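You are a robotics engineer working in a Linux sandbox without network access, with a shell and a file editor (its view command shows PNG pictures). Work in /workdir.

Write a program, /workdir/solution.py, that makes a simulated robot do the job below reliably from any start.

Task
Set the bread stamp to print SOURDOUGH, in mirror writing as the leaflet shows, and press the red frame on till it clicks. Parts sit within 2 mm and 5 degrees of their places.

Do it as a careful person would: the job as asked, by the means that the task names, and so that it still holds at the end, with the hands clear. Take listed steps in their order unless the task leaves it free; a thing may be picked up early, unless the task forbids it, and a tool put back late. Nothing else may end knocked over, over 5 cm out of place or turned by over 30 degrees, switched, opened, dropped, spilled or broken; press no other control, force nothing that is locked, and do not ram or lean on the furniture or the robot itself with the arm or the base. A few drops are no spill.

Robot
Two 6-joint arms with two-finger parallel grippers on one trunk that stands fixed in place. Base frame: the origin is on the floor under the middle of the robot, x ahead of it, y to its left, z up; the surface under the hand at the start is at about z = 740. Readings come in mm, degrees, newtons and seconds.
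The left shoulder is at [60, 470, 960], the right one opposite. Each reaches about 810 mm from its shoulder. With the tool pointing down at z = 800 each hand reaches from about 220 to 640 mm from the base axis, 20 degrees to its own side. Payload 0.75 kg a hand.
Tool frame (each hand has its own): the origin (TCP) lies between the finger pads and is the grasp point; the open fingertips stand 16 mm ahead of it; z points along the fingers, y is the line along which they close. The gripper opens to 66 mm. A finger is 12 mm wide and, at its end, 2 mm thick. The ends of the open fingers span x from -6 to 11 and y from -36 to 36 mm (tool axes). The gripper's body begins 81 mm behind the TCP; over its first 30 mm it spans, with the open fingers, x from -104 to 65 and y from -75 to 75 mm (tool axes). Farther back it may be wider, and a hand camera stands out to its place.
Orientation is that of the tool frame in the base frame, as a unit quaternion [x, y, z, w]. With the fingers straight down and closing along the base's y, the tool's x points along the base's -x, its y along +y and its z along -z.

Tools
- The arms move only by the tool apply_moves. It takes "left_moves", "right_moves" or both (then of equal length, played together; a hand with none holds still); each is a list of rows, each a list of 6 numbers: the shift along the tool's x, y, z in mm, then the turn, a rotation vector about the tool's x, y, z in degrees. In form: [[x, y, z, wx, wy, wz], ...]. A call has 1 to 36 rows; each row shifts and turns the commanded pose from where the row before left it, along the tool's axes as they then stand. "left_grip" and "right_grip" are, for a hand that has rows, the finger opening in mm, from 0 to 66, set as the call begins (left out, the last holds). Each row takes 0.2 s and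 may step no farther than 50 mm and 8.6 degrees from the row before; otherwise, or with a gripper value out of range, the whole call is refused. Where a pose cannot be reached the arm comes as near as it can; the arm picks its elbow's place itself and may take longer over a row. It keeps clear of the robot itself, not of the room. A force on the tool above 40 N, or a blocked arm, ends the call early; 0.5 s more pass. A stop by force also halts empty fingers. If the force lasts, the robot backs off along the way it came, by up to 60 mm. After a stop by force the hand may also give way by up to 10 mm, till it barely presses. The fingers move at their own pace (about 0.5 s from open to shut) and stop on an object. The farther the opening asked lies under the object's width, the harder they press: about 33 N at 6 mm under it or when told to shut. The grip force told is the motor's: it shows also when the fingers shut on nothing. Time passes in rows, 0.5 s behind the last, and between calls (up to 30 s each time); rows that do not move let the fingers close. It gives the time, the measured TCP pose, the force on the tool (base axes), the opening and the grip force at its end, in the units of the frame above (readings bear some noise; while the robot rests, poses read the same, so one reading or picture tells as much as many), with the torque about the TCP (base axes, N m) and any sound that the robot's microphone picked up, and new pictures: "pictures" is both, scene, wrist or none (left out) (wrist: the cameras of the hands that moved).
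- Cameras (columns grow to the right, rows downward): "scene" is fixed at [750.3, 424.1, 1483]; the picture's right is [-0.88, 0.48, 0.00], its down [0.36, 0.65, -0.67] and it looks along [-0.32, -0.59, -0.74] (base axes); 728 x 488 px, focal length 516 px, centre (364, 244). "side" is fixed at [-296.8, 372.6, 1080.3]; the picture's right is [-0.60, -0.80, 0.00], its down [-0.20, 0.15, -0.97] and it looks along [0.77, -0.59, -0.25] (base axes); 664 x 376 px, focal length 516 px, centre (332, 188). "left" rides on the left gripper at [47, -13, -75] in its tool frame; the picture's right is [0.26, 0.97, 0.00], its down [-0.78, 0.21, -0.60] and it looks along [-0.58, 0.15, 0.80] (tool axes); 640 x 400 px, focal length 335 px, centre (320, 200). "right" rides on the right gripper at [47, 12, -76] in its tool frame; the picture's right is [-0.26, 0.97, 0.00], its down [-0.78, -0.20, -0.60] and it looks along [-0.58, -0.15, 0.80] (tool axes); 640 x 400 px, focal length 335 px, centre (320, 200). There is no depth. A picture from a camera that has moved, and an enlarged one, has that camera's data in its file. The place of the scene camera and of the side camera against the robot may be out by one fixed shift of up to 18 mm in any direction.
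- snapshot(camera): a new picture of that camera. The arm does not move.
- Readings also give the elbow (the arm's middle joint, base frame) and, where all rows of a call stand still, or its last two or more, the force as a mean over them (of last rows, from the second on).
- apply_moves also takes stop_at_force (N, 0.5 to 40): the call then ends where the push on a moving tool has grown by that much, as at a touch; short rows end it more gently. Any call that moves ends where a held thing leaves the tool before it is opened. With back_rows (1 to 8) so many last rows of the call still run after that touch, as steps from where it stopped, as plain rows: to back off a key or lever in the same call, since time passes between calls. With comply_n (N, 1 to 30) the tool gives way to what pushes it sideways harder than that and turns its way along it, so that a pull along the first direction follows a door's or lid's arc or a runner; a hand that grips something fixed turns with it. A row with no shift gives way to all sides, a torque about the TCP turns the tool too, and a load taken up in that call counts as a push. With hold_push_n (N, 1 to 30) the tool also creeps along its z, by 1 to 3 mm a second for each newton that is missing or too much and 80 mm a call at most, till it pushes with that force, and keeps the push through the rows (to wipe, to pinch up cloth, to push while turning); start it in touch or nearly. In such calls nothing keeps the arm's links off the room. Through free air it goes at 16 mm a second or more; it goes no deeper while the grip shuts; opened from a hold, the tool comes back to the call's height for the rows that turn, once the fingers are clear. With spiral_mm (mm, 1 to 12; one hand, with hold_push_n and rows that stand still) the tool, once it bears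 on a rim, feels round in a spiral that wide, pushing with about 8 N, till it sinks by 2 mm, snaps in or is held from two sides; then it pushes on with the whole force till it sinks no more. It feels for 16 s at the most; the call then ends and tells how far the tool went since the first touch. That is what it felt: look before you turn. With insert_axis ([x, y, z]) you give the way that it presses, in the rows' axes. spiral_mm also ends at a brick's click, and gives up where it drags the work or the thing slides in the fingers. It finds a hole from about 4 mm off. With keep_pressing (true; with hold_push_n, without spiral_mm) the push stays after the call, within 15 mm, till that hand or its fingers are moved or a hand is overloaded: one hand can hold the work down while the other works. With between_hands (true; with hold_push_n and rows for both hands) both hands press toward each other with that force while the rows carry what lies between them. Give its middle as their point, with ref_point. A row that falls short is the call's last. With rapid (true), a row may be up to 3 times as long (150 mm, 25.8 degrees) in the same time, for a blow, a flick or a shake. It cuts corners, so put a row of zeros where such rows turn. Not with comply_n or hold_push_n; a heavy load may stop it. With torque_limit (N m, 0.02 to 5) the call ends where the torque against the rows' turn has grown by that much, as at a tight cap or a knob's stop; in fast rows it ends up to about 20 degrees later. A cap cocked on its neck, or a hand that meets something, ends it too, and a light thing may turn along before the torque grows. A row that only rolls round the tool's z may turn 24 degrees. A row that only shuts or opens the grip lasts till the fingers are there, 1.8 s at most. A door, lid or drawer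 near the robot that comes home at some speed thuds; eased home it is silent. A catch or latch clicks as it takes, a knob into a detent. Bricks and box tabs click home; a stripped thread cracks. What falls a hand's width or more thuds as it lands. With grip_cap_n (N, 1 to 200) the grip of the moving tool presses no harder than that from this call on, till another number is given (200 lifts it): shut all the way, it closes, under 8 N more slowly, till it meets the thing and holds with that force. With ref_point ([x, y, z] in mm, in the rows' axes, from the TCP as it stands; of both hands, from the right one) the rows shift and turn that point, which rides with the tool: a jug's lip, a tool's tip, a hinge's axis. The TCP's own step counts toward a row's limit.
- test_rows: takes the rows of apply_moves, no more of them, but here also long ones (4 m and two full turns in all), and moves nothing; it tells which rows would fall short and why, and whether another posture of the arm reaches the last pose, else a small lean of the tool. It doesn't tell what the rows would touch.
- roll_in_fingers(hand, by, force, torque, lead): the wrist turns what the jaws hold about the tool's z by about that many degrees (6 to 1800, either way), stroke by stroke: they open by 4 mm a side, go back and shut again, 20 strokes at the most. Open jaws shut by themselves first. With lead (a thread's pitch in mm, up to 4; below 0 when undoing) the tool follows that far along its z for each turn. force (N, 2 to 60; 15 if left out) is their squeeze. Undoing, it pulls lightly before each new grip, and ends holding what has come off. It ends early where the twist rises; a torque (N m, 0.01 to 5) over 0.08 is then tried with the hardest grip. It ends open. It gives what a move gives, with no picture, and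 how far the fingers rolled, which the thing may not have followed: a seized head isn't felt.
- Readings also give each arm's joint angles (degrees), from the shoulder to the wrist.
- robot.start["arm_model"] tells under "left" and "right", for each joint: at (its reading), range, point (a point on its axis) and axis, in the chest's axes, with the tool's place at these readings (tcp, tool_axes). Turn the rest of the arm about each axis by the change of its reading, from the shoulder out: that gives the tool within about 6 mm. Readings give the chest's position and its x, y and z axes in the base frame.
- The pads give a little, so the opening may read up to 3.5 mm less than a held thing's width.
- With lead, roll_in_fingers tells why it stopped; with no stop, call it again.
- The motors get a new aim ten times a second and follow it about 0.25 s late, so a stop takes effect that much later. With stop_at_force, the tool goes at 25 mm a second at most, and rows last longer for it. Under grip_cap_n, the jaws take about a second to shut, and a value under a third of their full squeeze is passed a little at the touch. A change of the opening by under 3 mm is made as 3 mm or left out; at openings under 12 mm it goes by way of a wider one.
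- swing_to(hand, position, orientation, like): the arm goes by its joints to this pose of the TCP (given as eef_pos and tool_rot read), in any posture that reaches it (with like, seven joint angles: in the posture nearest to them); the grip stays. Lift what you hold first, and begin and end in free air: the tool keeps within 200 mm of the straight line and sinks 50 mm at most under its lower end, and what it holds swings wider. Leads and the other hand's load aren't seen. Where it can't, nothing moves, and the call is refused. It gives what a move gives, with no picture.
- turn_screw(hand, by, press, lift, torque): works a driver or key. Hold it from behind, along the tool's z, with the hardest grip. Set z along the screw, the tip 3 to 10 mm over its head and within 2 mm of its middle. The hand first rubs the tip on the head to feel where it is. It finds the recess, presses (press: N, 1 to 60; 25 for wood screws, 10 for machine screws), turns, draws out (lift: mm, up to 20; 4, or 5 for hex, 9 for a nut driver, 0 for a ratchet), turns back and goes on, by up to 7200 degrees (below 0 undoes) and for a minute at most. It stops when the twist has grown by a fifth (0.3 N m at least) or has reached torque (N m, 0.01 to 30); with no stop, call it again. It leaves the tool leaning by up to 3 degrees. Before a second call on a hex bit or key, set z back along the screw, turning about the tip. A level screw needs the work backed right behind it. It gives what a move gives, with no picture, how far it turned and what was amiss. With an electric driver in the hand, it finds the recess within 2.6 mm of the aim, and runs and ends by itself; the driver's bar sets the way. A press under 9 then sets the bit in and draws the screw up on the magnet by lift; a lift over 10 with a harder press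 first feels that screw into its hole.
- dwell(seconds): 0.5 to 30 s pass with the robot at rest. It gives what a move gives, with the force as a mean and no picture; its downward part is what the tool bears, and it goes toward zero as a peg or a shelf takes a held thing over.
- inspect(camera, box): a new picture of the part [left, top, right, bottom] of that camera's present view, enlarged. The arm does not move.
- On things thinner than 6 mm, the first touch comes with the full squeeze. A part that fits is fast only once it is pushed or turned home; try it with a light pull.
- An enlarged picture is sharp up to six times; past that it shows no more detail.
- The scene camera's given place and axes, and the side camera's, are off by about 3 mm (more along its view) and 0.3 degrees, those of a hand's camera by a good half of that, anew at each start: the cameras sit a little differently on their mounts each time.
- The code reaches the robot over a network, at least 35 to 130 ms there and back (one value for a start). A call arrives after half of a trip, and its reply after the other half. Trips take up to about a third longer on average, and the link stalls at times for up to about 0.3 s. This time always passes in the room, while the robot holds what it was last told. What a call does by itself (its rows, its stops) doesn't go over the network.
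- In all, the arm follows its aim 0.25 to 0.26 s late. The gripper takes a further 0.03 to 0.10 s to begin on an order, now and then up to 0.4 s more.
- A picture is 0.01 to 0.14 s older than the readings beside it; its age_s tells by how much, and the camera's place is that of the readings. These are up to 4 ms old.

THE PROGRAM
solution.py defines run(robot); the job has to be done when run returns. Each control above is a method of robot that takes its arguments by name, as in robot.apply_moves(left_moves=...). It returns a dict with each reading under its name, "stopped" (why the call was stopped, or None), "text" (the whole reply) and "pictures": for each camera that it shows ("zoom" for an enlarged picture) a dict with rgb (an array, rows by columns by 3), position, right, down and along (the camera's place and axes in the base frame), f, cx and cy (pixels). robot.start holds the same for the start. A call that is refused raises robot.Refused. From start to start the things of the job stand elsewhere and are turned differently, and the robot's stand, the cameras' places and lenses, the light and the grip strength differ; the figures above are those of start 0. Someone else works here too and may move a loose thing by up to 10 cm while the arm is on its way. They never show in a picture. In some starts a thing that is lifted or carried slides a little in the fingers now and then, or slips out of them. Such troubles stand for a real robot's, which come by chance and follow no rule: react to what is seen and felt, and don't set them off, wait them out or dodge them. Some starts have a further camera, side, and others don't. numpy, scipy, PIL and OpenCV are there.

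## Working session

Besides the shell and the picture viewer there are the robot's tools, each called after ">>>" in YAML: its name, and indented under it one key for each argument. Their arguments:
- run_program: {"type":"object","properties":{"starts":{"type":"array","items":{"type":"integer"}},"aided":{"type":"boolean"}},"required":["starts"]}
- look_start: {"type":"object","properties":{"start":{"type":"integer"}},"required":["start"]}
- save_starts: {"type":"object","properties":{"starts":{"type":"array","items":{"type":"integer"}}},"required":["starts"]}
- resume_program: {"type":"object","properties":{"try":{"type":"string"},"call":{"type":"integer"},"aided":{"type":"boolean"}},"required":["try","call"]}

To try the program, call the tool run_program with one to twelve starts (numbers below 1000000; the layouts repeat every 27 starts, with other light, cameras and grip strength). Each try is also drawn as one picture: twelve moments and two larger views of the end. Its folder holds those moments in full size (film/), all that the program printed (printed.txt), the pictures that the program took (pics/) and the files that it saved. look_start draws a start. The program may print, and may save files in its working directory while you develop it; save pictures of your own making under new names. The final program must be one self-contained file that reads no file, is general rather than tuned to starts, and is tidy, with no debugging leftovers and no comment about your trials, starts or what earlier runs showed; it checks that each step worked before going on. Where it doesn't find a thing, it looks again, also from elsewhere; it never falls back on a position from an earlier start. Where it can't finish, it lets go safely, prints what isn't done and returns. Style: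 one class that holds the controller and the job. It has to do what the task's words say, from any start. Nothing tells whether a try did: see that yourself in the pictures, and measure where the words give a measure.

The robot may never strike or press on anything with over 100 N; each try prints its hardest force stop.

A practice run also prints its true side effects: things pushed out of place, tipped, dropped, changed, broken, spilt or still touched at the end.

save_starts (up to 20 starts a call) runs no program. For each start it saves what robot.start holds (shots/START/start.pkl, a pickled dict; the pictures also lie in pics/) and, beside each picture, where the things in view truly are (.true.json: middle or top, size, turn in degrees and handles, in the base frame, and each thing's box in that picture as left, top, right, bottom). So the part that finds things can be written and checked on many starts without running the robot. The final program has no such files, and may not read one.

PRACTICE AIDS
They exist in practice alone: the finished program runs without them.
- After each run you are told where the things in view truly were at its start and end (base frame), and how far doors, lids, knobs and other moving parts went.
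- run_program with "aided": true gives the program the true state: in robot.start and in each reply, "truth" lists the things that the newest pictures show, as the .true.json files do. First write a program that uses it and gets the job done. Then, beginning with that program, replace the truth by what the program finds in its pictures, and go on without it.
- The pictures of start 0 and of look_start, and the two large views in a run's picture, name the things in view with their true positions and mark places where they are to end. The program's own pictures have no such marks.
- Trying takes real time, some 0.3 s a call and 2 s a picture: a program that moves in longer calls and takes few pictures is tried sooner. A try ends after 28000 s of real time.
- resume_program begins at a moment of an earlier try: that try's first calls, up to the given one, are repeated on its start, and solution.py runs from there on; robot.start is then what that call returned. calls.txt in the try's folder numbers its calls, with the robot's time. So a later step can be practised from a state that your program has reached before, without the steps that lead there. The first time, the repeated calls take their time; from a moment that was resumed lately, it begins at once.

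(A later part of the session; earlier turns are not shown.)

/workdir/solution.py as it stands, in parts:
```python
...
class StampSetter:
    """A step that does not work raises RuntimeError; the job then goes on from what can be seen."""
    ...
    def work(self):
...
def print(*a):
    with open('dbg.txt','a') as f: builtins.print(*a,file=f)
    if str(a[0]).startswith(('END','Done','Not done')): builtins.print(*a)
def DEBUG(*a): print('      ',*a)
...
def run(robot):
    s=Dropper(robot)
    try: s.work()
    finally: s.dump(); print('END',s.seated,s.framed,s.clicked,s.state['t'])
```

>>> run_program:
  starts: [93,94,95,96,97,98,99,100,101,102]

```text
start 93: the program ran to its end; ended at 745 s after 480 calls; force stops 1, the hardest at 40 N; side effects: none; picture: runs/041_start93/film.png
truly, at the start (base frame, mm): bread stamp block middle [466.0, -85.0, 758.0], turned -84.0 degrees; letter s block middle [451.0, 145.0, 753.0], turned 44.0 degrees; letter o block middle [291.0, 99.0, 753.0], turned -76.0 degrees; letter u block middle [378.0, -84.0, 753.0], turned -121.0 degrees; letter r block middle [406.0, 74.0, 753.0], turned 134.0 degrees; letter d block middle [395.0, 151.0, 753.0], turned 22.0 degrees; letter o block middle [366.0, -38.0, 753.0], turned 128.0 degrees; letter u block middle [340.0, -196.0, 753.0], turned 9.0 degrees; letter g block middle [460.0, -415.0, 753.0], turned 44.0 degrees; letter h block middle [384.0, -167.0, 753.0], turned -15.0 degrees; stamp frame middle [602.0, -160.0, 745.0], turned -84.0 degrees; letter y block middle [327.0, -105.0, 753.0], turned -85.0 degrees; letter e block middle [482.0, -285.0, 753.0], turned -98.0 degrees; thermometer middle [362.0, 255.0, 748.0], turned -82.0 degrees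; green mailer right inner wall middle [402.0, 353.0, 741.0], turned to 0.0 degrees (shut 90.0, open 0.0); salt box middle [537.0, 330.0, 748.0], turned -98.0 degrees
truly, at the end (base frame, mm): bread stamp block middle [463.0, -83.0, 758.0], turned -83.0 degrees; letter s block middle [474.0, -166.0, 774.0], turned -83.0 degrees; letter o block middle [461.0, -63.0, 774.0], turned -83.0 degrees; letter u block middle [458.0, -41.0, 774.0], turned -83.0 degrees; letter r block middle [466.0, -104.0, 774.0], turned -83.0 degrees; letter d block middle [463.0, -83.0, 774.0], turned -83.0 degrees; letter o block middle [471.0, -145.0, 774.0], turned -83.0 degrees; letter u block middle [468.0, -124.0, 774.0], turned -83.0 degrees; letter g block middle [456.0, -20.0, 774.0], turned -83.0 degrees; letter h block middle [453.0, 0.0, 774.0], turned -83.0 degrees; stamp frame middle [463.0, -83.0, 774.0], turned 97.0 degrees; green mailer right outer wall middle [402.0, 417.0, 741.0], turned to -0.0 degrees (shut 90.0, open 0.0); green mailer right wall top middle [402.0, 385.0, 741.0], turned to 0.0 degrees (shut 90.0, open 0.0); green mailer right inner wall middle [402.0, 353.0, 741.0], turned to 0.0 degrees (shut 90.0, open 0.0); thermometer middle [362.0, 255.0, 748.0], turned -82.0 degrees; green mailer right back ear middle [483.0, 426.0, 741.0], turned to 0.0 degrees (shut 90.0, open 0.0)
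truly, parts that move: green mailer right inner wall turns from 90 (shut) to 0 (open) degrees: 0 at the start, 0 to 0 on the way, 0 at the end; green mailer right outer wall turns from 90 (shut) to 0 (open) degrees: -0 at the start, -0 to -0 on the way, -0 at the end; green mailer right wall top turns from 90 (shut) to 0 (open) degrees: 0 at the start, 0 to 0 on the way, 0 at the end; green mailer right back ear turns from 90 (shut) to 0 (open) degrees: 0 at the start, 0 to 0 on the way, 0 at the end; green mailer right front ear turns from 90 (shut) to 0 (open) degrees: -0 at the start, -0 to -0 on the way, -0 at the end
Done: the stamp prints SOURDOUGH, and the frame has clicked home.
END SOURDOUGH True True 745.2

start 94: the program ran to its end; ended at 713 s after 436 calls; force stops 0; side effects: none; picture: runs/041_start94/film.png
truly, at the start (base frame, mm): bread stamp block middle [464.0, -111.0, 758.0], turned -90.0 degrees; letter s block middle [289.0, 61.0, 753.0], turned -66.0 degrees; letter o block middle [584.0, -327.0, 753.0], turned -119.0 degrees; letter u block middle [314.0, -293.0, 753.0], turned -130.0 degrees; letter r block middle [550.0, -102.0, 753.0], turned 82.0 degrees; letter d block middle [540.0, -179.0, 753.0], turned -57.0 degrees; letter o block middle [538.0, 53.0, 753.0], turned -52.0 degrees; letter u block middle [376.0, 52.0, 753.0], turned -146.0 degrees; letter g block middle [319.0, -48.0, 753.0], turned 71.0 degrees; letter h block middle [350.0, 187.0, 753.0], turned -26.0 degrees; stamp frame middle [442.0, 192.0, 745.0], turned 91.0 degrees; letter e block middle [482.0, -285.0, 753.0], turned -98.0 degrees; letter y block middle [327.0, -105.0, 753.0], turned -85.0 degrees; thermometer middle [362.0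, 255.0, 748.0], turned -82.0 degrees; green mailer right inner wall middle [402.0, 353.0, 741.0], turned to 0.0 degrees (shut 90.0, open 0.0); green mailer right wall top middle [402.0, 385.0, 741.0], turned to 0.0 degrees (shut 90.0, open 0.0)
truly, at the end (base frame, mm): bread stamp block middle [465.0, -110.0, 758.0], turned -92.0 degrees; letter s block middle [463.0, -193.0, 774.0], turned 88.0 degrees; letter o block middle [463.0, -172.0, 774.0], turned 88.0 degrees; letter u block middle [464.0, -151.0, 774.0], turned -92.0 degrees; letter r block middle [465.0, -130.0, 774.0], turned -92.0 degrees; letter d block middle [465.0, -110.0, 774.0], turned -92.0 degrees; letter o block middle [466.0, -89.0, 774.0], turned 88.0 degrees; letter u block middle [467.0, -67.0, 774.0], turned -92.0 degrees; letter g block middle [467.0, -47.0, 774.0], turned -92.0 degrees; letter h block middle [468.0, -26.0, 774.0], turned 88.0 degrees; stamp frame middle [465.0, -110.0, 774.0], turned 88.0 degrees; green mailer right front ear middle [320.0, 426.0, 741.0], turned to -0.0 degrees (shut 90.0, open 0.0); green mailer right outer wall middle [402.0, 417.0, 741.0], turned to -0.0 degrees (shut 90.0, open 0.0); green mailer right wall top middle [402.0, 385.0, 741.0], turned to 0.0 degrees (shut 90.0, open 0.0); green mailer right inner wall middle [402.0, 353.0, 741.0], turned to 0.0 degrees (shut 90.0, open 0.0); green mailer front wall middle [319.0, 540.0, 741.0], turned to 0.0 degrees (shut 90.0, open 0.0)
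truly, parts that move: green mailer right inner wall turns from 90 (shut) to 0 (open) degrees: 0 at the start, 0 to 0 on the way, 0 at the end; green mailer right wall top turns from 90 (shut) to 0 (open) degrees: 0 at the start, 0 to 0 on the way, 0 at the end; green mailer right front ear turns from 90 (shut) to 0 (open) degrees: -0 at the start, -0 to -0 on the way, -0 at the end; green mailer right outer wall turns from 90 (shut) to 0 (open) degrees: -0 at the start, -0 to -0 on the way, -0 at the end; green mailer front wall turns from 90 (shut) to 0 (open) degrees: 0 at the start, 0 to 0 on the way, 0 at the end
Done: the stamp prints SOURDOUGH, and the frame has clicked home.
END SOURDOUGH True True 712.9

start 95: the program ran to its end; ended at 761 s after 469 calls; force stops 0; side effects: none; picture: runs/041_start95/film.png
truly, at the start (base frame, mm): bread stamp block middle [467.0, -214.0, 758.0], turned -83.0 degrees; letter s block middle [308.0, -155.0, 753.0], turned -153.0 degrees; letter o block middle [346.0, -254.0, 753.0], turned -32.0 degrees; letter u block middle [398.0, -437.0, 753.0], turned 34.0 degrees; letter r block middle [441.0, 62.0, 753.0], turned 2.0 degrees; letter d block middle [489.0, -534.0, 753.0], turned -156.0 degrees; letter o block middle [510.0, 39.0, 753.0], turned -79.0 degrees; letter u block middle [287.0, -342.0, 753.0], turned 113.0 degrees; letter g block middle [374.0, -160.0, 753.0], turned -23.0 degrees; letter h block middle [333.0, -69.0, 753.0], turned -62.0 degrees; stamp frame middle [559.0, -116.0, 745.0], turned -93.0 degrees; thermometer middle [362.0, 155.0, 748.0], turned -82.0 degrees; green mailer right inner wall middle [402.0, 253.0, 741.0], turned to 0.0 degrees (shut 90.0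, open 0.0); letter y block middle [327.0, -205.0, 753.0], turned -85.0 degrees; green mailer right wall top middle [402.0, 285.0, 741.0], turned to 0.0 degrees (shut 90.0, open 0.0); salt box middle [537.0, 230.0, 748.0], turned -98.0 degrees
truly, at the end (base frame, mm): bread stamp block middle [469.0, -211.0, 758.0], turned -83.0 degrees; letter s block middle [479.0, -295.0, 774.0], turned 97.0 degrees; letter o block middle [476.0, -274.0, 774.0], turned 97.0 degrees; letter u block middle [474.0, -253.0, 774.0], turned -83.0 degrees; letter r block middle [471.0, -232.0, 774.0], turned -83.0 degrees; letter d block middle [469.0, -211.0, 774.0], turned -83.0 degrees; letter o block middle [466.0, -191.0, 774.0], turned 97.0 degrees; letter u block middle [464.0, -170.0, 774.0], turned -83.0 degrees; letter g block middle [461.0, -149.0, 774.0], turned -84.0 degrees; letter h block middle [459.0, -128.0, 774.0], turned 97.0 degrees; stamp frame middle [469.0, -211.0, 774.0], turned -83.0 degrees; green mailer front wall middle [319.0, 440.0, 741.0], turned to 0.0 degrees (shut 90.0, open 0.0); green mailer middle [402.0, 440.0, 741.0], turned -90.0 degrees; green mailer right front ear middle [320.0, 326.0, 741.0], turned to -0.0 degrees (shut 90.0, open 0.0); green mailer right outer wall middle [402.0, 317.0, 741.0], turned to -0.0 degrees (shut 90.0, open 0.0); letter e block middle [482.0, -385.0, 753.0], turned -98.0 degrees
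truly, parts that move: green mailer right inner wall turns from 90 (shut) to 0 (open) degrees: 0 at the start, 0 to 0 on the way, 0 at the end; green mailer right wall top turns from 90 (shut) to 0 (open) degrees: 0 at the start, 0 to 0 on the way, 0 at the end; green mailer front wall turns from 90 (shut) to 0 (open) degrees: 0 at the start, 0 to 0 on the way, 0 at the end; green mailer right front ear turns from 90 (shut) to 0 (open) degrees: -0 at the start, -0 to -0 on the way, -0 at the end; green mailer right outer wall turns from 90 (shut) to 0 (open) degrees: -0 at the start, -0 to -0 on the way, -0 at the end; green mailer right back ear turns from 90 (shut) to 0 (open) degrees: 0 at the start, 0 to 0 on the way, 0 at the end
Done: the stamp prints SOURDOUGH, and the frame has clicked home.
END SOURDOUGH True True 761.2

start 96: the program ran to its end; ended at 744 s after 467 calls; force stops 0; side effects: none; picture: runs/041_start96/film.png
truly, at the start (base frame, mm): bread stamp block middle [481.0, -130.0, 758.0], turned -85.0 degrees; letter s block middle [481.0, 27.0, 753.0], turned 129.0 degrees; letter o block middle [600.0, -291.0, 753.0], turned 152.0 degrees; letter u block middle [409.0, -301.0, 753.0], turned 175.0 degrees; letter r block middle [355.0, -190.0, 753.0], turned 94.0 degrees; letter d block middle [277.0, -195.0, 753.0], turned -74.0 degrees; letter o block middle [335.0, 106.0, 753.0], turned 66.0 degrees; letter u block middle [402.0, -217.0, 753.0], turned 159.0 degrees; letter g block middle [357.0, -225.0, 753.0], turned -88.0 degrees; letter h block middle [386.0, -53.0, 753.0], turned 96.0 degrees; stamp frame middle [578.0, -76.0, 745.0], turned -82.0 degrees; letter e block middle [482.0, -335.0, 753.0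], turned -98.0 degrees; letter y block middle [327.0, -155.0, 753.0], turned -85.0 degrees; thermometer middle [362.0, 205.0, 748.0], turned -82.0 degrees; green mailer right inner wall middle [402.0, 303.0, 741.0], turned to 0.0 degrees (shut 90.0, open 0.0); salt box middle [537.0, 280.0, 748.0], turned -98.0 degrees
truly, at the end (base frame, mm): bread stamp block middle [483.0, -127.0, 758.0], turned -85.0 degrees; letter s block middle [489.0, -211.0, 774.0], turned 94.0 degrees; letter o block middle [488.0, -190.0, 774.0], turned -86.0 degrees; letter u block middle [480.0, -85.0, 774.0], turned -85.0 degrees; letter r block middle [484.0, -148.0, 774.0], turned -85.0 degrees; letter d block middle [483.0, -127.0, 774.0], turned -86.0 degrees; letter o block middle [481.0, -107.0, 774.0], turned 95.0 degrees; letter u block middle [486.0, -169.0, 774.0], turned -86.0 degrees; letter g block middle [478.0, -65.0, 774.0], turned -86.0 degrees; letter h block middle [476.0, -44.0, 774.0], turned 94.0 degrees; stamp frame middle [483.0, -127.0, 774.0], turned 94.0 degrees; green mailer right front ear middle [320.0, 376.0, 741.0], turned to -0.0 degrees (shut 90.0, open 0.0); green mailer right outer wall middle [402.0, 367.0, 741.0], turned to -0.0 degrees (shut 90.0, open 0.0); green mailer middle [402.0, 490.0, 741.0], turned -90.0 degrees; green mailer right wall top middle [402.0, 335.0, 741.0], turned to 0.0 degrees (shut 90.0, open 0.0); green mailer right inner wall middle [402.0, 303.0, 741.0], turned to 0.0 degrees (shut 90.0, open 0.0)
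truly, parts that move: green mailer right inner wall turns from 90 (shut) to 0 (open) degrees: 0 at the start, 0 to 0 on the way, 0 at the end; green mailer right front ear turns from 90 (shut) to 0 (open) degrees: -0 at the start, -0 to -0 on the way, -0 at the end; green mailer right outer wall turns from 90 (shut) to 0 (open) degrees: -0 at the start, -0 to -0 on the way, -0 at the end; green mailer right wall top turns from 90 (shut) to 0 (open) degrees: 0 at the start, 0 to 0 on the way, 0 at the end; green mailer front wall turns from 90 (shut) to 0 (open) degrees: 0 at the start, 0 to 0 on the way, 0 at the end
Done: the stamp prints SOURDOUGH, and the frame has clicked home.
END SOURDOUGH True True 743.8

start 97: the program ran to its end; ended at 841 s after 492 calls; force stops 0; side effects: none; picture: runs/041_start97/film.png
truly, at the start (base frame, mm): bread stamp block middle [464.0, -131.0, 758.0], turned -91.0 degrees; letter s block middle [568.0, 25.0, 753.0], turned -173.0 degrees; letter o block middle [397.0, 99.0, 753.0], turned -19.0 degrees; letter u block middle [505.0, -340.0, 753.0], turned -42.0 degrees; letter r block middle [315.0, 33.0, 753.0], turned 20.0 degrees; letter d block middle [430.0, -354.0, 753.0], turned 62.0 degrees; letter o block middle [444.0, 41.0, 753.0], turned 103.0 degrees; letter u block middle [357.0, -30.0, 753.0], turned -64.0 degrees; letter g block middle [343.0, -168.0, 753.0], turned -111.0 degrees; letter h block middle [521.0, 188.0, 753.0], turned -129.0 degrees; stamp frame middle [602.0, -164.0, 745.0], turned 83.0 degrees; letter e block middle [482.0, -285.0, 753.0], turned -98.0 degrees; thermometer middle [362.0, 255.0, 748.0], turned -82.0 degrees; letter y block middle [327.0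, -105.0, 753.0], turned -85.0 degrees; green mailer right inner wall middle [402.0, 353.0, 741.0], turned to 0.0 degrees (shut 90.0, open 0.0); green mailer right wall top middle [402.0, 385.0, 741.0], turned to 0.0 degrees (shut 90.0, open 0.0)
truly, at the end (base frame, mm): bread stamp block middle [469.0, -125.0, 758.0], turned -93.0 degrees; letter s block middle [464.0, -208.0, 774.0], turned 87.0 degrees; letter o block middle [470.0, -104.0, 774.0], turned 86.0 degrees; letter u block middle [466.0, -167.0, 774.0], turned -93.0 degrees; letter r block middle [468.0, -146.0, 774.0], turned -93.0 degrees; letter d block middle [469.0, -125.0, 774.0], turned -93.0 degrees; letter o block middle [465.0, -187.0, 774.0], turned -93.0 degrees; letter u block middle [471.0, -82.0, 774.0], turned -93.0 degrees; letter g block middle [473.0, -62.0, 774.0], turned -94.0 degrees; letter h block middle [474.0, -41.0, 774.0], turned 87.0 degrees; stamp frame middle [469.0, -125.0, 774.0], turned -93.0 degrees; green mailer right front ear middle [320.0, 426.0, 741.0], turned to -0.0 degrees (shut 90.0, open 0.0); green mailer right outer wall middle [402.0, 417.0, 741.0], turned to -0.0 degrees (shut 90.0, open 0.0); green mailer right wall top middle [402.0, 385.0, 741.0], turned to 0.0 degrees (shut 90.0, open 0.0); green mailer right inner wall middle [402.0, 353.0, 741.0], turned to 0.0 degrees (shut 90.0, open 0.0); green mailer front wall middle [319.0, 540.0, 741.0], turned to 0.0 degrees (shut 90.0, open 0.0)
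truly, parts that move: green mailer right inner wall turns from 90 (shut) to 0 (open) degrees: 0 at the start, 0 to 0 on the way, 0 at the end; green mailer right wall top turns from 90 (shut) to 0 (open) degrees: 0 at the start, 0 to 0 on the way, 0 at the end; green mailer right front ear turns from 90 (shut) to 0 (open) degrees: -0 at the start, -0 to -0 on the way, -0 at the end; green mailer right outer wall turns from 90 (shut) to 0 (open) degrees: -0 at the start, -0 to -0 on the way, -0 at the end; green mailer front wall turns from 90 (shut) to 0 (open) degrees: 0 at the start, 0 to 0 on the way, 0 at the end; green mailer right back ear turns from 90 (shut) to 0 (open) degrees: 0 at the start, 0 to 0 on the way, 0 at the end
Done: the stamp prints SOURDOUGH, and the frame has clicked home.
END SOURDOUGH True True 840.8

start 98: the program ran to its end; ended at 788 s after 481 calls; force stops 0; side effects: none; picture: runs/041_start98/film.png
truly, at the start (base frame, mm): bread stamp block middle [462.0, -66.0, 758.0], turned -97.0 degrees; letter s block middle [363.0, -60.0, 753.0], turned -144.0 degrees; letter o block middle [360.0, -13.0, 753.0], turned -13.0 degrees; letter u block middle [300.0, -46.0, 753.0], turned -19.0 degrees; letter r block middle [413.0, 115.0, 753.0], turned -154.0 degrees; letter d block middle [434.0, -320.0, 753.0], turned 143.0 degrees; letter o block middle [331.0, 65.0, 753.0], turned -114.0 degrees; letter u block middle [321.0, 170.0, 753.0], turned 92.0 degrees; letter g block middle [403.0, -381.0, 753.0], turned 70.0 degrees; letter h block middle [376.0, -141.0, 753.0], turned -162.0 degrees; stamp frame middle [575.0, -128.0, 745.0], turned 82.0 degrees; letter e block middle [482.0, -285.0, 753.0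], turned -98.0 degrees; letter y block middle [327.0, -105.0, 753.0], turned -85.0 degrees; thermometer middle [362.0, 255.0, 748.0], turned -82.0 degrees; green mailer right inner wall middle [402.0, 353.0, 741.0], turned to 0.0 degrees (shut 90.0, open 0.0); salt box middle [537.0, 330.0, 748.0], turned -98.0 degrees
truly, at the end (base frame, mm): bread stamp block middle [462.0, -65.0, 758.0], turned -95.0 degrees; letter s block middle [454.0, -148.0, 774.0], turned 85.0 degrees; letter o block middle [456.0, -127.0, 774.0], turned 85.0 degrees; letter u block middle [458.0, -106.0, 774.0], turned -95.0 degrees; letter r block middle [460.0, -86.0, 774.0], turned -95.0 degrees; letter d block middle [462.0, -65.0, 774.0], turned -95.0 degrees; letter o block middle [463.0, -44.0, 774.0], turned -95.0 degrees; letter u block middle [465.0, -23.0, 774.0], turned -95.0 degrees; letter g block middle [468.0, -2.0, 774.0], turned -95.0 degrees; letter h block middle [469.0, 19.0, 774.0], turned 85.0 degrees; stamp frame middle [462.0, -65.0, 774.0], turned 85.0 degrees; green mailer right front ear middle [320.0, 426.0, 741.0], turned to -0.0 degrees (shut 90.0, open 0.0); green mailer right outer wall middle [402.0, 417.0, 741.0], turned to -0.0 degrees (shut 90.0, open 0.0); green mailer right wall top middle [402.0, 385.0, 741.0], turned to 0.0 degrees (shut 90.0, open 0.0); green mailer right inner wall middle [402.0, 353.0, 741.0], turned to 0.0 degrees (shut 90.0, open 0.0); green mailer front wall middle [319.0, 540.0, 741.0], turned to 0.0 degrees (shut 90.0, open 0.0)
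truly, parts that move: green mailer right inner wall turns from 90 (shut) to 0 (open) degrees: 0 at the start, 0 to 0 on the way, 0 at the end; green mailer right front ear turns from 90 (shut) to 0 (open) degrees: -0 at the start, -0 to -0 on the way, -0 at the end; green mailer right outer wall turns from 90 (shut) to 0 (open) degrees: -0 at the start, -0 to -0 on the way, -0 at the end; green mailer right wall top turns from 90 (shut) to 0 (open) degrees: 0 at the start, 0 to 0 on the way, 0 at the end; green mailer front wall turns from 90 (shut) to 0 (open) degrees: 0 at the start, 0 to 0 on the way, 0 at the end
Done: the stamp prints SOURDOUGH, and the frame has clicked home.
END SOURDOUGH True True 787.6

start 99: the program ran to its end; ended at 821 s after 499 calls; force stops 0; side effects: none; picture: runs/041_start99/film.png
truly, at the start (base frame, mm): bread stamp block middle [478.0, -120.0, 758.0], turned -91.0 degrees; letter s block middle [282.0, -170.0, 753.0], turned 22.0 degrees; letter o block middle [500.0, 55.0, 753.0], turned 125.0 degrees; letter u block middle [437.0, -336.0, 753.0], turned 41.0 degrees; letter r block middle [406.0, 110.0, 753.0], turned 124.0 degrees; letter d block middle [393.0, -239.0, 753.0], turned 133.0 degrees; letter o block middle [400.0, -167.0, 753.0], turned 174.0 degrees; letter u block middle [533.0, 157.0, 753.0], turned -39.0 degrees; letter g block middle [388.0, 22.0, 753.0], turned -33.0 degrees; letter h block middle [437.0, 39.0, 753.0], turned -100.0 degrees; stamp frame middle [557.0, -216.0, 745.0], turned 91.0 degrees; thermometer middle [362.0, 255.0, 748.0], turned -82.0 degrees; letter y block middle [327.0, -105.0, 753.0], turned -85.0 degrees; letter e block middle [482.0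, -285.0, 753.0], turned -98.0 degrees; green mailer right inner wall middle [402.0, 353.0, 741.0], turned to 0.0 degrees (shut 90.0, open 0.0); green mailer right wall top middle [402.0, 385.0, 741.0], turned to 0.0 degrees (shut 90.0, open 0.0)
truly, at the end (base frame, mm): bread stamp block middle [479.0, -120.0, 758.0], turned -91.0 degrees; letter s block middle [477.0, -203.0, 774.0], turned -91.0 degrees; letter o block middle [479.0, -99.0, 774.0], turned 89.0 degrees; letter u block middle [478.0, -161.0, 774.0], turned -91.0 degrees; letter r block middle [478.0, -140.0, 774.0], turned -91.0 degrees; letter d block middle [479.0, -119.0, 774.0], turned -91.0 degrees; letter o block middle [478.0, -182.0, 774.0], turned -91.0 degrees; letter u block middle [479.0, -78.0, 774.0], turned -91.0 degrees; letter g block middle [480.0, -57.0, 774.0], turned -91.0 degrees; letter h block middle [480.0, -36.0, 774.0], turned -91.0 degrees; stamp frame middle [479.0, -120.0, 774.0], turned 89.0 degrees; green mailer right outer wall middle [402.0, 417.0, 741.0], turned to -0.0 degrees (shut 90.0, open 0.0); green mailer right wall top middle [402.0, 385.0, 741.0], turned to 0.0 degrees (shut 90.0, open 0.0); green mailer right inner wall middle [402.0, 353.0, 741.0], turned to 0.0 degrees (shut 90.0, open 0.0); thermometer middle [362.0, 255.0, 748.0], turned -82.0 degrees; green mailer right back ear middle [483.0, 426.0, 741.0], turned to 0.0 degrees (shut 90.0, open 0.0)
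truly, parts that move: green mailer right inner wall turns from 90 (shut) to 0 (open) degrees: 0 at the start, 0 to 0 on the way, 0 at the end; green mailer right wall top turns from 90 (shut) to 0 (open) degrees: 0 at the start, 0 to 0 on the way, 0 at the end; green mailer right front ear turns from 90 (shut) to 0 (open) degrees: -0 at the start, -0 to -0 on the way, -0 at the end; green mailer right outer wall turns from 90 (shut) to 0 (open) degrees: -0 at the start, -0 to -0 on the way, -0 at the end; green mailer front wall turns from 90 (shut) to 0 (open) degrees: 0 at the start, 0 to 0 on the way, 0 at the end; green mailer right back ear turns from 90 (shut) to 0 (open) degrees: 0 at the start, 0 to 0 on the way, 0 at the end
Done: the stamp prints SOURDOUGH, and the frame has clicked home.
END SOURDOUGH True True 821.0

start 100: the program ran to its end; ended at 786 s after 488 calls; force stops 0; side effects: none; picture: runs/041_start100/film.png
truly, at the start (base frame, mm): bread stamp block middle [416.0, -188.0, 758.0], turned -91.0 degrees; letter s block middle [290.0, 6.0, 753.0], turned -4.0 degrees; letter o block middle [318.0, -44.0, 753.0], turned -10.0 degrees; letter u block middle [392.0, -496.0, 753.0], turned 105.0 degrees; letter r block middle [433.0, 23.0, 753.0], turned -37.0 degrees; letter d block middle [335.0, -428.0, 753.0], turned -133.0 degrees; letter o block middle [353.0, 68.0, 753.0], turned -31.0 degrees; letter u block middle [533.0, 27.0, 753.0], turned -4.0 degrees; letter g block middle [321.0, -203.0, 753.0], turned 91.0 degrees; letter h block middle [423.0, -28.0, 753.0], turned -56.0 degrees; stamp frame middle [530.0, -168.0, 745.0], turned 85.0 degrees; letter e block middle [432.0, -335.0, 753.0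], turned -98.0 degrees; letter y block middle [277.0, -155.0, 753.0], turned -85.0 degrees; thermometer middle [312.0, 205.0, 748.0], turned -82.0 degrees; green mailer right inner wall middle [351.0, 303.0, 741.0], turned to 0.0 degrees (shut 90.0, open 0.0); salt box middle [487.0, 280.0, 748.0], turned -98.0 degrees
truly, at the end (base frame, mm): bread stamp block middle [418.0, -185.0, 758.0], turned -92.0 degrees; letter s block middle [415.0, -269.0, 774.0], turned -92.0 degrees; letter o block middle [416.0, -248.0, 774.0], turned -92.0 degrees; letter u block middle [417.0, -227.0, 774.0], turned -92.0 degrees; letter r block middle [417.0, -206.0, 774.0], turned -92.0 degrees; letter d block middle [418.0, -185.0, 774.0], turned -92.0 degrees; letter o block middle [418.0, -164.0, 774.0], turned 88.0 degrees; letter u block middle [419.0, -143.0, 774.0], turned -92.0 degrees; letter g block middle [420.0, -122.0, 774.0], turned -92.0 degrees; letter h block middle [420.0, -101.0, 774.0], turned 88.0 degrees; stamp frame middle [418.0, -185.0, 774.0], turned 88.0 degrees; green mailer right outer wall middle [351.0, 368.0, 741.0], turned to -0.0 degrees (shut 90.0, open 0.0); green mailer right wall top middle [351.0, 335.0, 741.0], turned to 0.0 degrees (shut 90.0, open 0.0); letter e block middle [431.0, -335.0, 753.0], turned -97.0 degrees; green mailer right inner wall middle [351.0, 303.0, 741.0], turned to 0.0 degrees (shut 90.0, open 0.0); green mailer right back ear middle [433.0, 377.0, 741.0], turned to 0.0 degrees (shut 90.0, open 0.0)
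truly, parts that move: green mailer right inner wall turns from 90 (shut) to 0 (open) degrees: 0 at the start, 0 to 0 on the way, 0 at the end; green mailer right outer wall turns from 90 (shut) to 0 (open) degrees: -0 at the start, -0 to -0 on the way, -0 at the end; green mailer right front ear turns from 90 (shut) to 0 (open) degrees: -0 at the start, -0 to -0 on the way, -0 at the end; green mailer right wall top turns from 90 (shut) to 0 (open) degrees: 0 at the start, 0 to 0 on the way, 0 at the end; green mailer right back ear turns from 90 (shut) to 0 (open) degrees: 0 at the start, 0 to 0 on the way, 0 at the end
Done: the stamp prints SOURDOUGH, and the frame has clicked home.
END SOURDOUGH True True 785.7

start 101: the program ran to its end; ended at 687 s after 430 calls; force stops 0; side effects: none; picture: runs/041_start101/film.png
truly, at the start (base frame, mm): bread stamp block middle [467.0, -144.0, 758.0], turned -93.0 degrees; letter s block middle [382.0, -84.0, 753.0], turned -155.0 degrees; letter o block middle [407.0, -393.0, 753.0], turned -68.0 degrees; letter u block middle [397.0, -323.0, 753.0], turned 37.0 degrees; letter r block middle [325.0, 48.0, 753.0], turned 117.0 degrees; letter d block middle [338.0, -60.0, 753.0], turned -62.0 degrees; letter o block middle [448.0, 104.0, 753.0], turned 21.0 degrees; letter u block middle [385.0, -184.0, 753.0], turned -96.0 degrees; letter g block middle [303.0, -244.0, 753.0], turned -36.0 degrees; letter h block middle [584.0, -72.0, 753.0], turned 144.0 degrees; stamp frame middle [592.0, -259.0, 745.0], turned 94.0 degrees; letter y block middle [327.0, -155.0, 753.0], turned -85.0 degrees; thermometer middle [362.0, 205.0, 748.0], turned -82.0 degrees; letter e block middle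 [482.0, -335.0, 753.0], turned -98.0 degrees; green mailer right inner wall middle [402.0, 303.0, 741.0], turned to 0.0 degrees (shut 90.0, open 0.0); salt box middle [537.0, 280.0, 748.0], turned -98.0 degrees
truly, at the end (base frame, mm): bread stamp block middle [468.0, -144.0, 758.0], turned -94.0 degrees; letter s block middle [463.0, -228.0, 774.0], turned 87.0 degrees; letter o block middle [464.0, -207.0, 774.0], turned 86.0 degrees; letter u block middle [465.0, -186.0, 774.0], turned -94.0 degrees; letter r block middle [466.0, -165.0, 774.0], turned -94.0 degrees; letter d block middle [468.0, -144.0, 774.0], turned -94.0 degrees; letter o block middle [469.0, -123.0, 774.0], turned -94.0 degrees; letter u block middle [470.0, -102.0, 774.0], turned -94.0 degrees; letter g block middle [472.0, -81.0, 774.0], turned -93.0 degrees; letter h block middle [473.0, -60.0, 774.0], turned 86.0 degrees; stamp frame middle [468.0, -144.0, 774.0], turned 86.0 degrees; green mailer right front ear middle [320.0, 376.0, 741.0], turned to -0.0 degrees (shut 90.0, open 0.0); green mailer front wall middle [319.0, 490.0, 741.0], turned to 0.0 degrees (shut 90.0, open 0.0); green mailer right outer wall middle [402.0, 367.0, 741.0], turned to -0.0 degrees (shut 90.0, open 0.0); green mailer middle [402.0, 490.0, 741.0], turned -90.0 degrees; green mailer right wall top middle [402.0, 335.0, 741.0], turned to 0.0 degrees (shut 90.0, open 0.0)
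truly, parts that move: green mailer right inner wall turns from 90 (shut) to 0 (open) degrees: 0 at the start, 0 to 0 on the way, 0 at the end; green mailer right front ear turns from 90 (shut) to 0 (open) degrees: -0 at the start, -0 to -0 on the way, -0 at the end; green mailer front wall turns from 90 (shut) to 0 (open) degrees: 0 at the start, 0 to 0 on the way, 0 at the end; green mailer right outer wall turns from 90 (shut) to 0 (open) degrees: -0 at the start, -0 to -0 on the way, -0 at the end; green mailer right wall top turns from 90 (shut) to 0 (open) degrees: 0 at the start, 0 to 0 on the way, 0 at the end
Done: the stamp prints SOURDOUGH, and the frame has clicked home.
END SOURDOUGH True True 686.9

start 102: the program ran to its end; ended at 842 s after 526 calls; force stops 1, the hardest at 40 N; side effects: none; picture: runs/041_start102/film.png
truly, at the start (base frame, mm): bread stamp block middle [498.0, -68.0, 758.0], turned -88.0 degrees; letter s block middle [408.0, 1.0, 753.0], turned 69.0 degrees; letter o block middle [415.0, -352.0, 753.0], turned -14.0 degrees; letter u block middle [297.0, -40.0, 753.0], turned 72.0 degrees; letter r block middle [415.0, -109.0, 753.0], turned -138.0 degrees; letter d block middle [579.0, -210.0, 753.0], turned 128.0 degrees; letter o block middle [472.0, 116.0, 753.0], turned -113.0 degrees; letter u block middle [378.0, 56.0, 753.0], turned 102.0 degrees; letter g block middle [302.0, -263.0, 753.0], turned 138.0 degrees; letter h block middle [410.0, -199.0, 753.0], turned 103.0 degrees; stamp frame middle [602.0, -43.0, 745.0], turned -104.0 degrees; letter e block middle [482.0, -285.0, 753.0], turned -98.0 degrees; thermometer middle [362.0, 255.0, 748.0], turned -82.0 degrees; letter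 y block middle [327.0, -105.0, 753.0], turned -85.0 degrees; green mailer right inner wall middle [402.0, 353.0, 741.0], turned to 0.0 degrees (shut 90.0, open 0.0); green mailer right wall top middle [402.0, 385.0, 741.0], turned to 0.0 degrees (shut 90.0, open 0.0)
truly, at the end (base frame, mm): bread stamp block middle [502.0, -64.0, 758.0], turned -89.0 degrees; letter s block middle [503.0, -148.0, 774.0], turned -89.0 degrees; letter o block middle [503.0, -127.0, 774.0], turned 91.0 degrees; letter u block middle [502.0, -106.0, 774.0], turned -89.0 degrees; letter r block middle [502.0, -85.0, 774.0], turned -89.0 degrees; letter d block middle [502.0, -64.0, 774.0], turned -89.0 degrees; letter o block middle [501.0, -44.0, 774.0], turned -89.0 degrees; letter u block middle [501.0, -23.0, 774.0], turned -89.0 degrees; letter g block middle [501.0, -2.0, 774.0], turned -89.0 degrees; letter h block middle [500.0, 20.0, 774.0], turned 91.0 degrees; stamp frame middle [502.0, -64.0, 774.0], turned -89.0 degrees; thermometer middle [362.0, 255.0, 748.0], turned -82.0 degrees; letter e block middle [482.0, -285.0, 753.0], turned -98.0 degrees; letter y block middle [327.0, -105.0, 753.0], turned -85.0 degrees
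truly, parts that move: green mailer right inner wall turns from 90 (shut) to 0 (open) degrees: 0 at the start, 0 to 0 on the way, 0 at the end; green mailer right wall top turns from 90 (shut) to 0 (open) degrees: 0 at the start, 0 to 0 on the way, 0 at the end; green mailer right front ear turns from 90 (shut) to 0 (open) degrees: -0 at the start, -0 to -0 on the way, -0 at the end; green mailer right outer wall turns from 90 (shut) to 0 (open) degrees: -0 at the start, -0 to -0 on the way, -0 at the end; green mailer right back ear turns from 90 (shut) to 0 (open) degrees: 0 at the start, 0 to 0 on the way, 0 at the end
Done: the stamp prints SOURDOUGH, and the frame has clicked home.
END SOURDOUGH True True 842.1
```

```bash
cd /workdir; grep -h "Setback" runs/041*/dbg.txt | sort | uniq -c; cat > dev/final.py <<'EOF'
import glob,re,ast,sys
head='''"""Sets the bread stamp to print SOURDOUGH and presses its red frame on.

The hand cameras survey the table. Each letter is then carried to its pocket and lowered into it by
sight; last, the frame is laid round the letters and pushed till its click is heard. The arms' readings
are not exact, so every part is found in a close picture, by its edges, just before it is touched.
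"""

'''
body=''.join(open(f).read() for f in sorted(glob.glob('/workdir/src/*.py')))
body=''.join(l for l in body.splitlines(True) if not re.match(r'\s*(self\.debug|DEBUG)\(',l))
out=head+body.rstrip('\n')+'\n\n\ndef run(robot):\n    StampSetter(robot).work()\n'
ast.parse(out); open(sys.argv[1] if len(sys.argv)>1 else '/workdir/solution.py','w').write(out)
tree=ast.parse(out)
defs=[n.name for n in ast.walk(tree) if isinstance(n,ast.FunctionDef)]+[t.id for n in tree.body if isinstance(n,ast.Assign) for x in n.targets for t in ast.walk(x) if isinstance(t,ast.Name)]
uses=[n.id for n in ast.walk(tree) if isinstance(n,ast.Name) and isinstance(n.ctx,ast.Load)]+[n.attr for n in ast.walk(tree) if isinstance(n,ast.Attribute)]
print('unused',[d for d in defs if d not in uses])
for f in ast.walk(tree):
    if isinstance(f,ast.FunctionDef):
        st={n.id for n in ast.walk(f) if isinstance(n,ast.Name) and isinstance(n.ctx,ast.Store)}|{a.arg for a in f.args.args}
        ld={n.id for n in ast.walk(f) if isinstance(n,ast.Name) and isinstance(n.ctx,ast.Load)}
        if st-ld-{'_','self'}: print(f.name,st-ld-{'_','self'})
        sh=st&{n.name for n in tree.body if isinstance(n,ast.FunctionDef)}
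        if sh: print('shadow',f.name,sh)
for i,l in enumerate(out.split('\n'),1):
    if len(l)>120: print(i,len(l),l.strip()[:60])
print(len(out.split('\n')),'lines')
EOF
python3 dev/final.py /tmp/final.py; python3 -c "import pyflakes" ; python3 -c "import pycodestyle"
```

```text
     19 Setback: dropped on purpose
      1 Setback: the D is not where it was
      1 Setback: the H is not where it was
      1 Setback: the O is not where it was
      1 Setback: the U is not where it was
      1 Setback: the fingers did not close well on the D
     21 Setback: the frame is not in the fingers
      1 Setback: the right arm was stopped: stopped in row 26 (right hand): the held thing left the tool; the commanded pose is now the measured one
      1 Setback: the right arm was stopped: stopped in row 4 (right hand): the held thing left the tool; the commanded pose is now the measured one
unused ['__init__']
shadow edge {'run'}
shadow letter_edges {'facing'}
shadow edge_candidates {'run'}
shows {'depth'}
839 123 for bar in [((-FRAME[0], FRAME[0]), (WINDOW[1], FRAME[1])), 
845 121 row = box((pocket_x(count - 1) - BODY[0], pocket_x(0) + BODY
859 129 GRIPPER_BODY = np.vstack([shell(box((-104, 65), (-75, 75), (
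1008 122 hand=hand, position=aim[:3, 3].tolist(), orientation=Rotatio
1035 123 path.append(nudged(path[-1], tool_pose(self.joints_for(hand,
1202 122 block = locate_slab(view, self.block_model, self.block["pose
1243 124 seated = [{"name": name, "pose": self.block["pose"] @ pocket
1253 121 room = min(distance_to(fingers, parts).min(), np.where(floor
1311 124 onward = np.min([self.reach_costs(hand, places, grasps) + se
1350 122 pose = locate_fallen_frame(view, guess, pivot) if fallen els
1577 126 self.bring(self.loose(name), FITTING["letter"], [goal, goal 
1606 126 self.bring([self.frame], FITTING["frame"], [self.block["pose
1613 124 self.move(hand, shift(z=HOVER - 10) @ self.block["pose"] @ t
1697 linesTraceback (most recent call last):
  File "<string>", line 1, in <module>
    import pyflakes
ModuleNotFoundError: No module named 'pyflakes'
Traceback (most recent call last):
  File "<string>", line 1, in <module>
    import pycodestyle
ModuleNotFoundError: No module named 'pycodestyle'
```

```bash
cd /workdir; f=$(grep -l "did not close" runs/041*/dbg.txt); echo $f; grep -B14 -A22 "did not close" $f | cut -c1-150; python3 dev/brief.py 041 | grep -v doubted | grep -E "W| F[0-9]|LM" | cut -c1-330 | head -40
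```

```text
runs/041_start98/dbg.txt
   t=274.6 #185 r n=3 err [ 0.14 -0.22  2.15] q [-0.06 -0.06 -0.31  0.08  0.54  0.04] F [-10.2, -10.5, 5.7]
      v76 block 0.82 109
      v76 off [ 0.61 -0.39  0.22 -0.71 -1.03 -0.28]
   t=276.1 #187 r n=1 err [0.3 0.4 0.1] q [ 0.01  0.01 -0.05 -0.   -0.08  0.01] F [7.8, 6.9, -0.6]
   t=280.4 #189 r n=5 err [0.01 0.98 0.1 ] q [-0.01  0.06 -0.14  0.23 -0.04 -0.06] F [0.4, 0.8, -4.9]
      v77 block 0.73 441
      v77 doubted {3} [0.24 0.82 0.43 0.83 0.   0.   0.   0.   0.  ]
      checkpoint 190 step
TAKE right D [ 434. -325.] 142 spin -0 tilt 5 x 1 q [  23.   41.   98.   -6.   41. -114.] cpu 42.7
   t=291.9 #193 r n=43 err [-0.09  0.28  0.69] q [ 0.04 -0.15  0.08  0.01 -0.07  0.17] F [1.0, 0.9, 3.9]
   t=293.8 #195 r n=3 err [-0.08  0.73  0.32] q [ 0.06 -0.05  0.    0.12 -0.02 -0.31] F [2.0, 0.5, 3.2]
   t=296.3 #197 r n=6 err [ 0.32 -1.07  0.8 ] q [-0.01 -0.1  -0.01 -0.43  0.17  0.4 ] F [-4.4, -1.2, 3.6]
   t=298.9 #199 r n=1 err [-0.3 -0.1  0.1] q [-0.03 -0.02  0.    0.13  0.09 -0.14] F [-2.1, -0.4, -2.6]
   t=302.3 #201 r n=5 err [0.1 1.5 1.6] q [ 0.07 -0.21 -0.04  0.33  0.02 -0.  ] F [-1.0, 0.3, -6.3]
Setback: the fingers did not close well on the D
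      checkpoint 201 step
TAKE right D [ 435. -323.] 142 spin 180 tilt -5 x 1 q [23. 40. 98. -6. 40. 66.] cpu 43.3
   t=309.6 #203 r n=27 err [ 1.38 -2.06 -0.4 ] q [-0.4   0.23 -0.3   0.14  0.28 -0.27] F [1.0, -0.2, 3.5]
Setback: the D is not where it was
      checkpoint 204 step
   t=314.0 #206 r n=7 err [ 0.9  -2.3  -3.58] q [-0.24  0.38  0.18 -0.27 -0.07  0.11] F [-2.9, -1.9, -3.8]
      checkpoint 211 step
TAKE right D [ 481. -365.] 148 spin -0 tilt -0 x -0 q [  14.   45.   88.    1.   48. -135.] cpu 46.3
   t=324.4 #213 r n=30 err [-0.41  0.68 -0.3 ] q [ 0.13  0.01  0.05 -0.08 -0.04  0.3 ] F [0.3, -0.4, 3.0]
   t=326.6 #215 r n=3 err [-0.31  1.98  0.44] q [ 0.35 -0.18  0.23 -0.22 -0.35 -0.09] F [0.0, 1.2, 2.4]
   t=329.1 #217 r n=6 err [ 0.12 -0.06  0.14] q [-0.03 -0.02  0.01  0.05 -0.03 -0.37] F [-4.8, -1.6, 4.1]
   t=332.1 #219 r n=3 err [1.5 0.  1. ] q [ 0.01 -0.01 -0.24 -0.15  0.04 -0.01] F [1.9, 0.4, -5.7]
   width 17.9
   t=343.3 #222 r n=43 err [ 0.51 -1.88  1.8 ] q [-0.21 -0.09 -0.19  0.1   0.56 -0.55] F [-8.4, -10.4, -2.0]
       pitch [14, 73] 0.66
      v88 block 0.66 338
   t=348.3 #224 r n=2 err [ 1.24 -0.73 -1.17] q [-0.07  0.2  -0.16 -0.21  0.02 -0.14] F [-11.2, -13.2, -0.8]
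      v89 block 0.82 178
      v89 off [ -5.5  -29.34  88.37   0.49  -0.27  -0.02]
   t=350.7 #226 r n=5 err [-1.54  0.1  -1.53] q [ 0.1  -0.14  0.58  0.03 -0.33 -0.06] F [-0.5, -1.4, 3.0]
      v90 block 0.83 110
      v90 off [-3.79 -0.72 40.51 -0.81 -0.42 -0.08]
#57 R S [286. 1.] -1 s-0 t-0 x -0 w17.8 p46/27 v39 (0.7,1.7,17.4) (-0.6,1.9,11.7) (-0.6,1.3,11.5) (-0.6,1.2,11.5) (-0.5,1.1,11.2) F10 (-0.7,0.5,7.0)W (0.3,0.0,2.7) (-0.1,0.3,0.6)
#144 L R [428. 24.] -35 s-0 t-7 x -1 w17.9 F9
#164 R R [324. -40.] -120 s180 t-0 x 0 w17.8 p155/74 v75 (-2.5,-0.6,18.8) (0.1,0.9,11.2) (-0.4,0.6,6.9)W (0.2,-0.3,2.1) (0.5,0.3,1.0)
#195 R D [ 337. -431.] -131 s-0 t-5 x -1 w17.8 p138/53 v86 (-1.1,1.0,17.5) (-0.4,1.4,11.4) (0.0,0.8,11.4) (-0.3,0.6,6.7)W (0.3,-0.3,3.2) (0.1,-0.1,0.6)
#226 L O [346. 67.] 151 s-0 t-0 x -0 w17.8 LM[-0.04 0.13 -3.93 -0.26 4.31 -0.16]
#275 L U [521. 28.] -7 s-0 t-28 x -5 w17.8 F10
#324 R G [ 322. -207.] 94 s-0 t-0 x -0 w17.8 p142/66 v124 (-2.7,0.1,17.6) (-1.2,0.8,11.3) (-0.2,1.4,11.0) (-0.6,0.9,10.9) (-1.6,1.8,7.8) (-0.4,-0.1,11.5) (-1.4,1.0,7.6)W (0.4,0.3,1.4)
#359 R H [420. -27.] 127 s-0 t-5 x -1 w17.9 p109/17 v138 (-1.0,-0.1,17.8) (-0.8,1.0,7.1)W (0.2,0.2,1.8)
      v157 frame on table 0.94 [ 1.31 -2.92  1.19 -0.69 -0.94  0.42] w43.0 F12
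       hole 0.95 0.84 8 LM[ 0.23 -0.38 -3.47 1.42 -0.12 -0.08] p105/74 v164 (0.0,-1.0,25.9) (0.8,0.0,18.3) (0.8,-0.2,12.5) F9 (0.9,-0.2,2.4) p243/78 touch [0.23 0.14 0.89]
#51 R S [381. -85.] 26 s-0 t-0 x -0 w17.9 p53/28 v35 (-0.5,-0.3,17.4) (-0.4,0.7,6.8)W (0.3,-0.2,1.7)
#76 R O [ 407. -392.] 112 s-0 t-0 x -0 w17.9 p99/29 v44 (-2.5,-0.9,16.7) (-0.0,0.0,10.5) (-0.6,1.1,6.8)W (0.1,-0.1,2.0) (-0.5,0.8,1.0)
#134 R R [326. 50.] 117 s-0 t-10 x -2 w17.9 p128/69 v66 (-0.7,-0.5,18.8) (-0.8,0.8,6.9)W (0.4,-0.1,2.6) (-0.1,0.6,0.7)
#267 R G [ 300. -247.] -34 s-0 t5 x 1 w17.9 p144/72 v111 (-1.2,-0.9,16.9) (-0.8,0.8,7.0)W (0.5,-0.2,0.3)
#294 R H [585. -68.] 144 s-90 t-28 x 0 w15.8 F10
#312 R H [372. -64.] 90 s-0 t-5 x -1 w17.9 p175/68 v124 (1.3,1.2,16.4) (0.4,-0.6,12.5) (0.0,-0.2,6.2 r-0,2,-0)W (-1.2,0.2,4.0 r1,4,-1) (-1.0,0.0,-0.5 r1,4,0)
       hole 0.96 0.85 8 LM[ 1.4 0.43 -6.53 1.06 -4.21 -0.64] p144/44 v150 (0.3,-0.5,23.2) (-0.7,0.7,11.9) (-1.2,0.4,1.8) p254/85 touch [ 1.1 1.65 -0.92]
#51 R S [409. 3.] 69 s-0 t-10 x -2 w17.9 LM[-1.01 -3.06 0.13 0.05 0.21 -0.14] p39/9 v35 LM[ 0.05 0.52 -2.56 0.19 -0.73 -0.05] v36 (-3.0,-0.7,17.4) (0.2,-0.9,8.1)W (0.0,0.2,7.7)W (0.5,0.2,0.6)
#79 R O [ 417. -349.] 166 s-0 t-0 x -0 w17.9 LM[-0.19 -2.84 0.29 0.5 0.19 -1.33] p93/19 v45 (-3.4,-0.6,16.4) (-0.0,-0.0,8.4) (-0.8,0.8,6.7)W (0.1,0.3,1.4)
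#125 R U [367. -37.] 71 s-0 t10 x 2 w17.9 LM[-0.99 -3.36 0.02 0.06 0.15 -0.1 ] p133/34 v66 (0.6,-0.5,16.8) (-0.1,1.1,7.0)W (0.2,0.1,2.2) (0.1,0.2,0.8)
#152 R R [ 416. -107.] -138 s180 t-5 x 1 w17.9 LM[0.03 3.48 0.04 0.48 0.02 0.7 ] p170/71 v76 (-3.0,-0.9,18.0) (1.9,-0.6,8.9) (-1.4,0.1,10.5) (0.6,1.2,12.7) (0.5,1.0,10.3) (0.3,-0.1,3.9) (0.3,-0.1,1.3 r-1,-2,0)
#185 R D [ 582. -209.] 128 s-0 t15 x 3 w17.9 LM[-1.72 -3.35 0.21 -0.4 -0.01 -0.27] p155/64 v89 (-2.4,-1.6,16.9) (-0.1,0.8,9.9) (-0.5,1.0,6.5)W (0.1,0.3,1.3)
#212 L O [475. 118.] 67 s-0 t-0 x -0 w17.9 F10
#231 R O [324. -16.] -30 s-0 t-15 x -3 w17.9 LM[ 0.99 -3.47 0.36 -0.09 -0.49 -1. ] p181/62 v102 (1.4,3.2,15.3) (-2.0,-0.5,9.3) (-0.3,-0.7,11.4) (-0.8,0.1,4.5) (-0.7,0.1,1.2)
#262 L U [381. 57.] 102 s-0 t-0 x -0 w17.9 LM[-0.93 2.31 -3.45 0.25 3.26 0.08]
#315 R G [ 304. -264.] 139 s-90 t7 x -0 w15.7 LM[-3.28 1.18 -0.01 0.45 0.67 0.38] F11
#333 L G [396. -16.] 0 s-0 t-25 x -5 w17.9 p151/65 v130 (-2.8,-0.3,15.7) (-1.6,-0.6,8.7) (-0.9,-0.8,9.1) (-0.2,0.0,6.2)W (-0.1,-0.3,0.3)
#365 R H [ 414. -200.] 104 s-0 t-30 x -6 w17.9 LM[ 1.52 -3.75 0.28 -0.08 -0.25 -0.57] p138/52 v141 (-0.6,1.6,14.4 r1,2,1) (-3.5,1.2,7.5 r1,4,0) (-2.8,1.2,8.9 r1,3,0) (0.1,-0.6,10.8 r1,2,-0) (-1.1,0.7,6.3 r1,2,1)W (-1.2,0.2,1.2 r1,2,1)
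      v151 frame on table 0.94 [-0.25 -1.02  0.06  0.05 -0.    0.05] w42.9 LM[-1.19 -2.57 0.07 0.58 0.17 -0.81] F14
      v154 frame on table 0.93 [-0.97 -3.4   0.91  0.64 -0.11  0.13] w42.9 LM[-2.77 -3.67 -2.05 -0.66 3.25 -0.05]
      v160 frame on table 0.92 [-0.5  -0.59  0.12  0.16 -0.2  -0.05] w43.2 LM[-0.73 -2.69 -0.96 -0.16 0.36 0.92] F18
      v163 frame on table 0.91 [ 1.11  2.24  1.03 -0.53  0.13  0.1 ] w43.2 LM[ 0.26 3.51 -0.4 -0.1 0.12 0.46]
      v168 frame on table 0.93 [-0.77 -0.19  0.38  0.36 -0.25  0.01] w42.9 LM[ 0.86 -3.76 0.15 -0.31 -0.18 0.27]
       hole 0.95 0.87 8 p165/97 v172 (0.0,2.4,23.8) (-1.7,0.2,16.6) (-0.7,0.7,18.1) (0.2,-0.1,11.3) F12 (-0.2,-0.2,5.5)W (-0.1,0.0,1.5) p196/60 touch [-1.18 -1.2 -3.48] pressed 25 [-2.55 -3.55 -2.7 ] [-12.51, -11.45, 21.48]
#52 L S [450. 151.] 43 s-0 t-0 x -0 w17.7 F11
#71 R S [324. 32.] -150 s-0 t5 x 1 w17.7 p36/13 v39 (-4.2,-1.0,17.8) (0.8,0.7,11.3) (0.6,0.5,6.8)W (0.7,-0.2,1.6)
#130 R U [ 345. -186.] 6 s-0 t-0 x -0 w17.7 p142/57 v60 (-2.0,-1.1,17.6) (-0.5,1.0,11.6) (-0.9,1.0,7.2)W (-0.2,-0.1,2.1) (-0.3,0.5,1.1)
#159 L R [414. 81.] 131 s90 t-0 x -0 w15.9 F9
#180 R R [348. 8.] -60 s-0 t-0 x -0 w17.7 p135/75 v74 (-2.4,0.1,17.9) (0.5,0.2,10.6) (0.4,0.4,6.8)W (-0.1,0.4,1.6)
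#211 L D [401. 153.] 19 s-0 t-0 x -0 w17.7 F10
```

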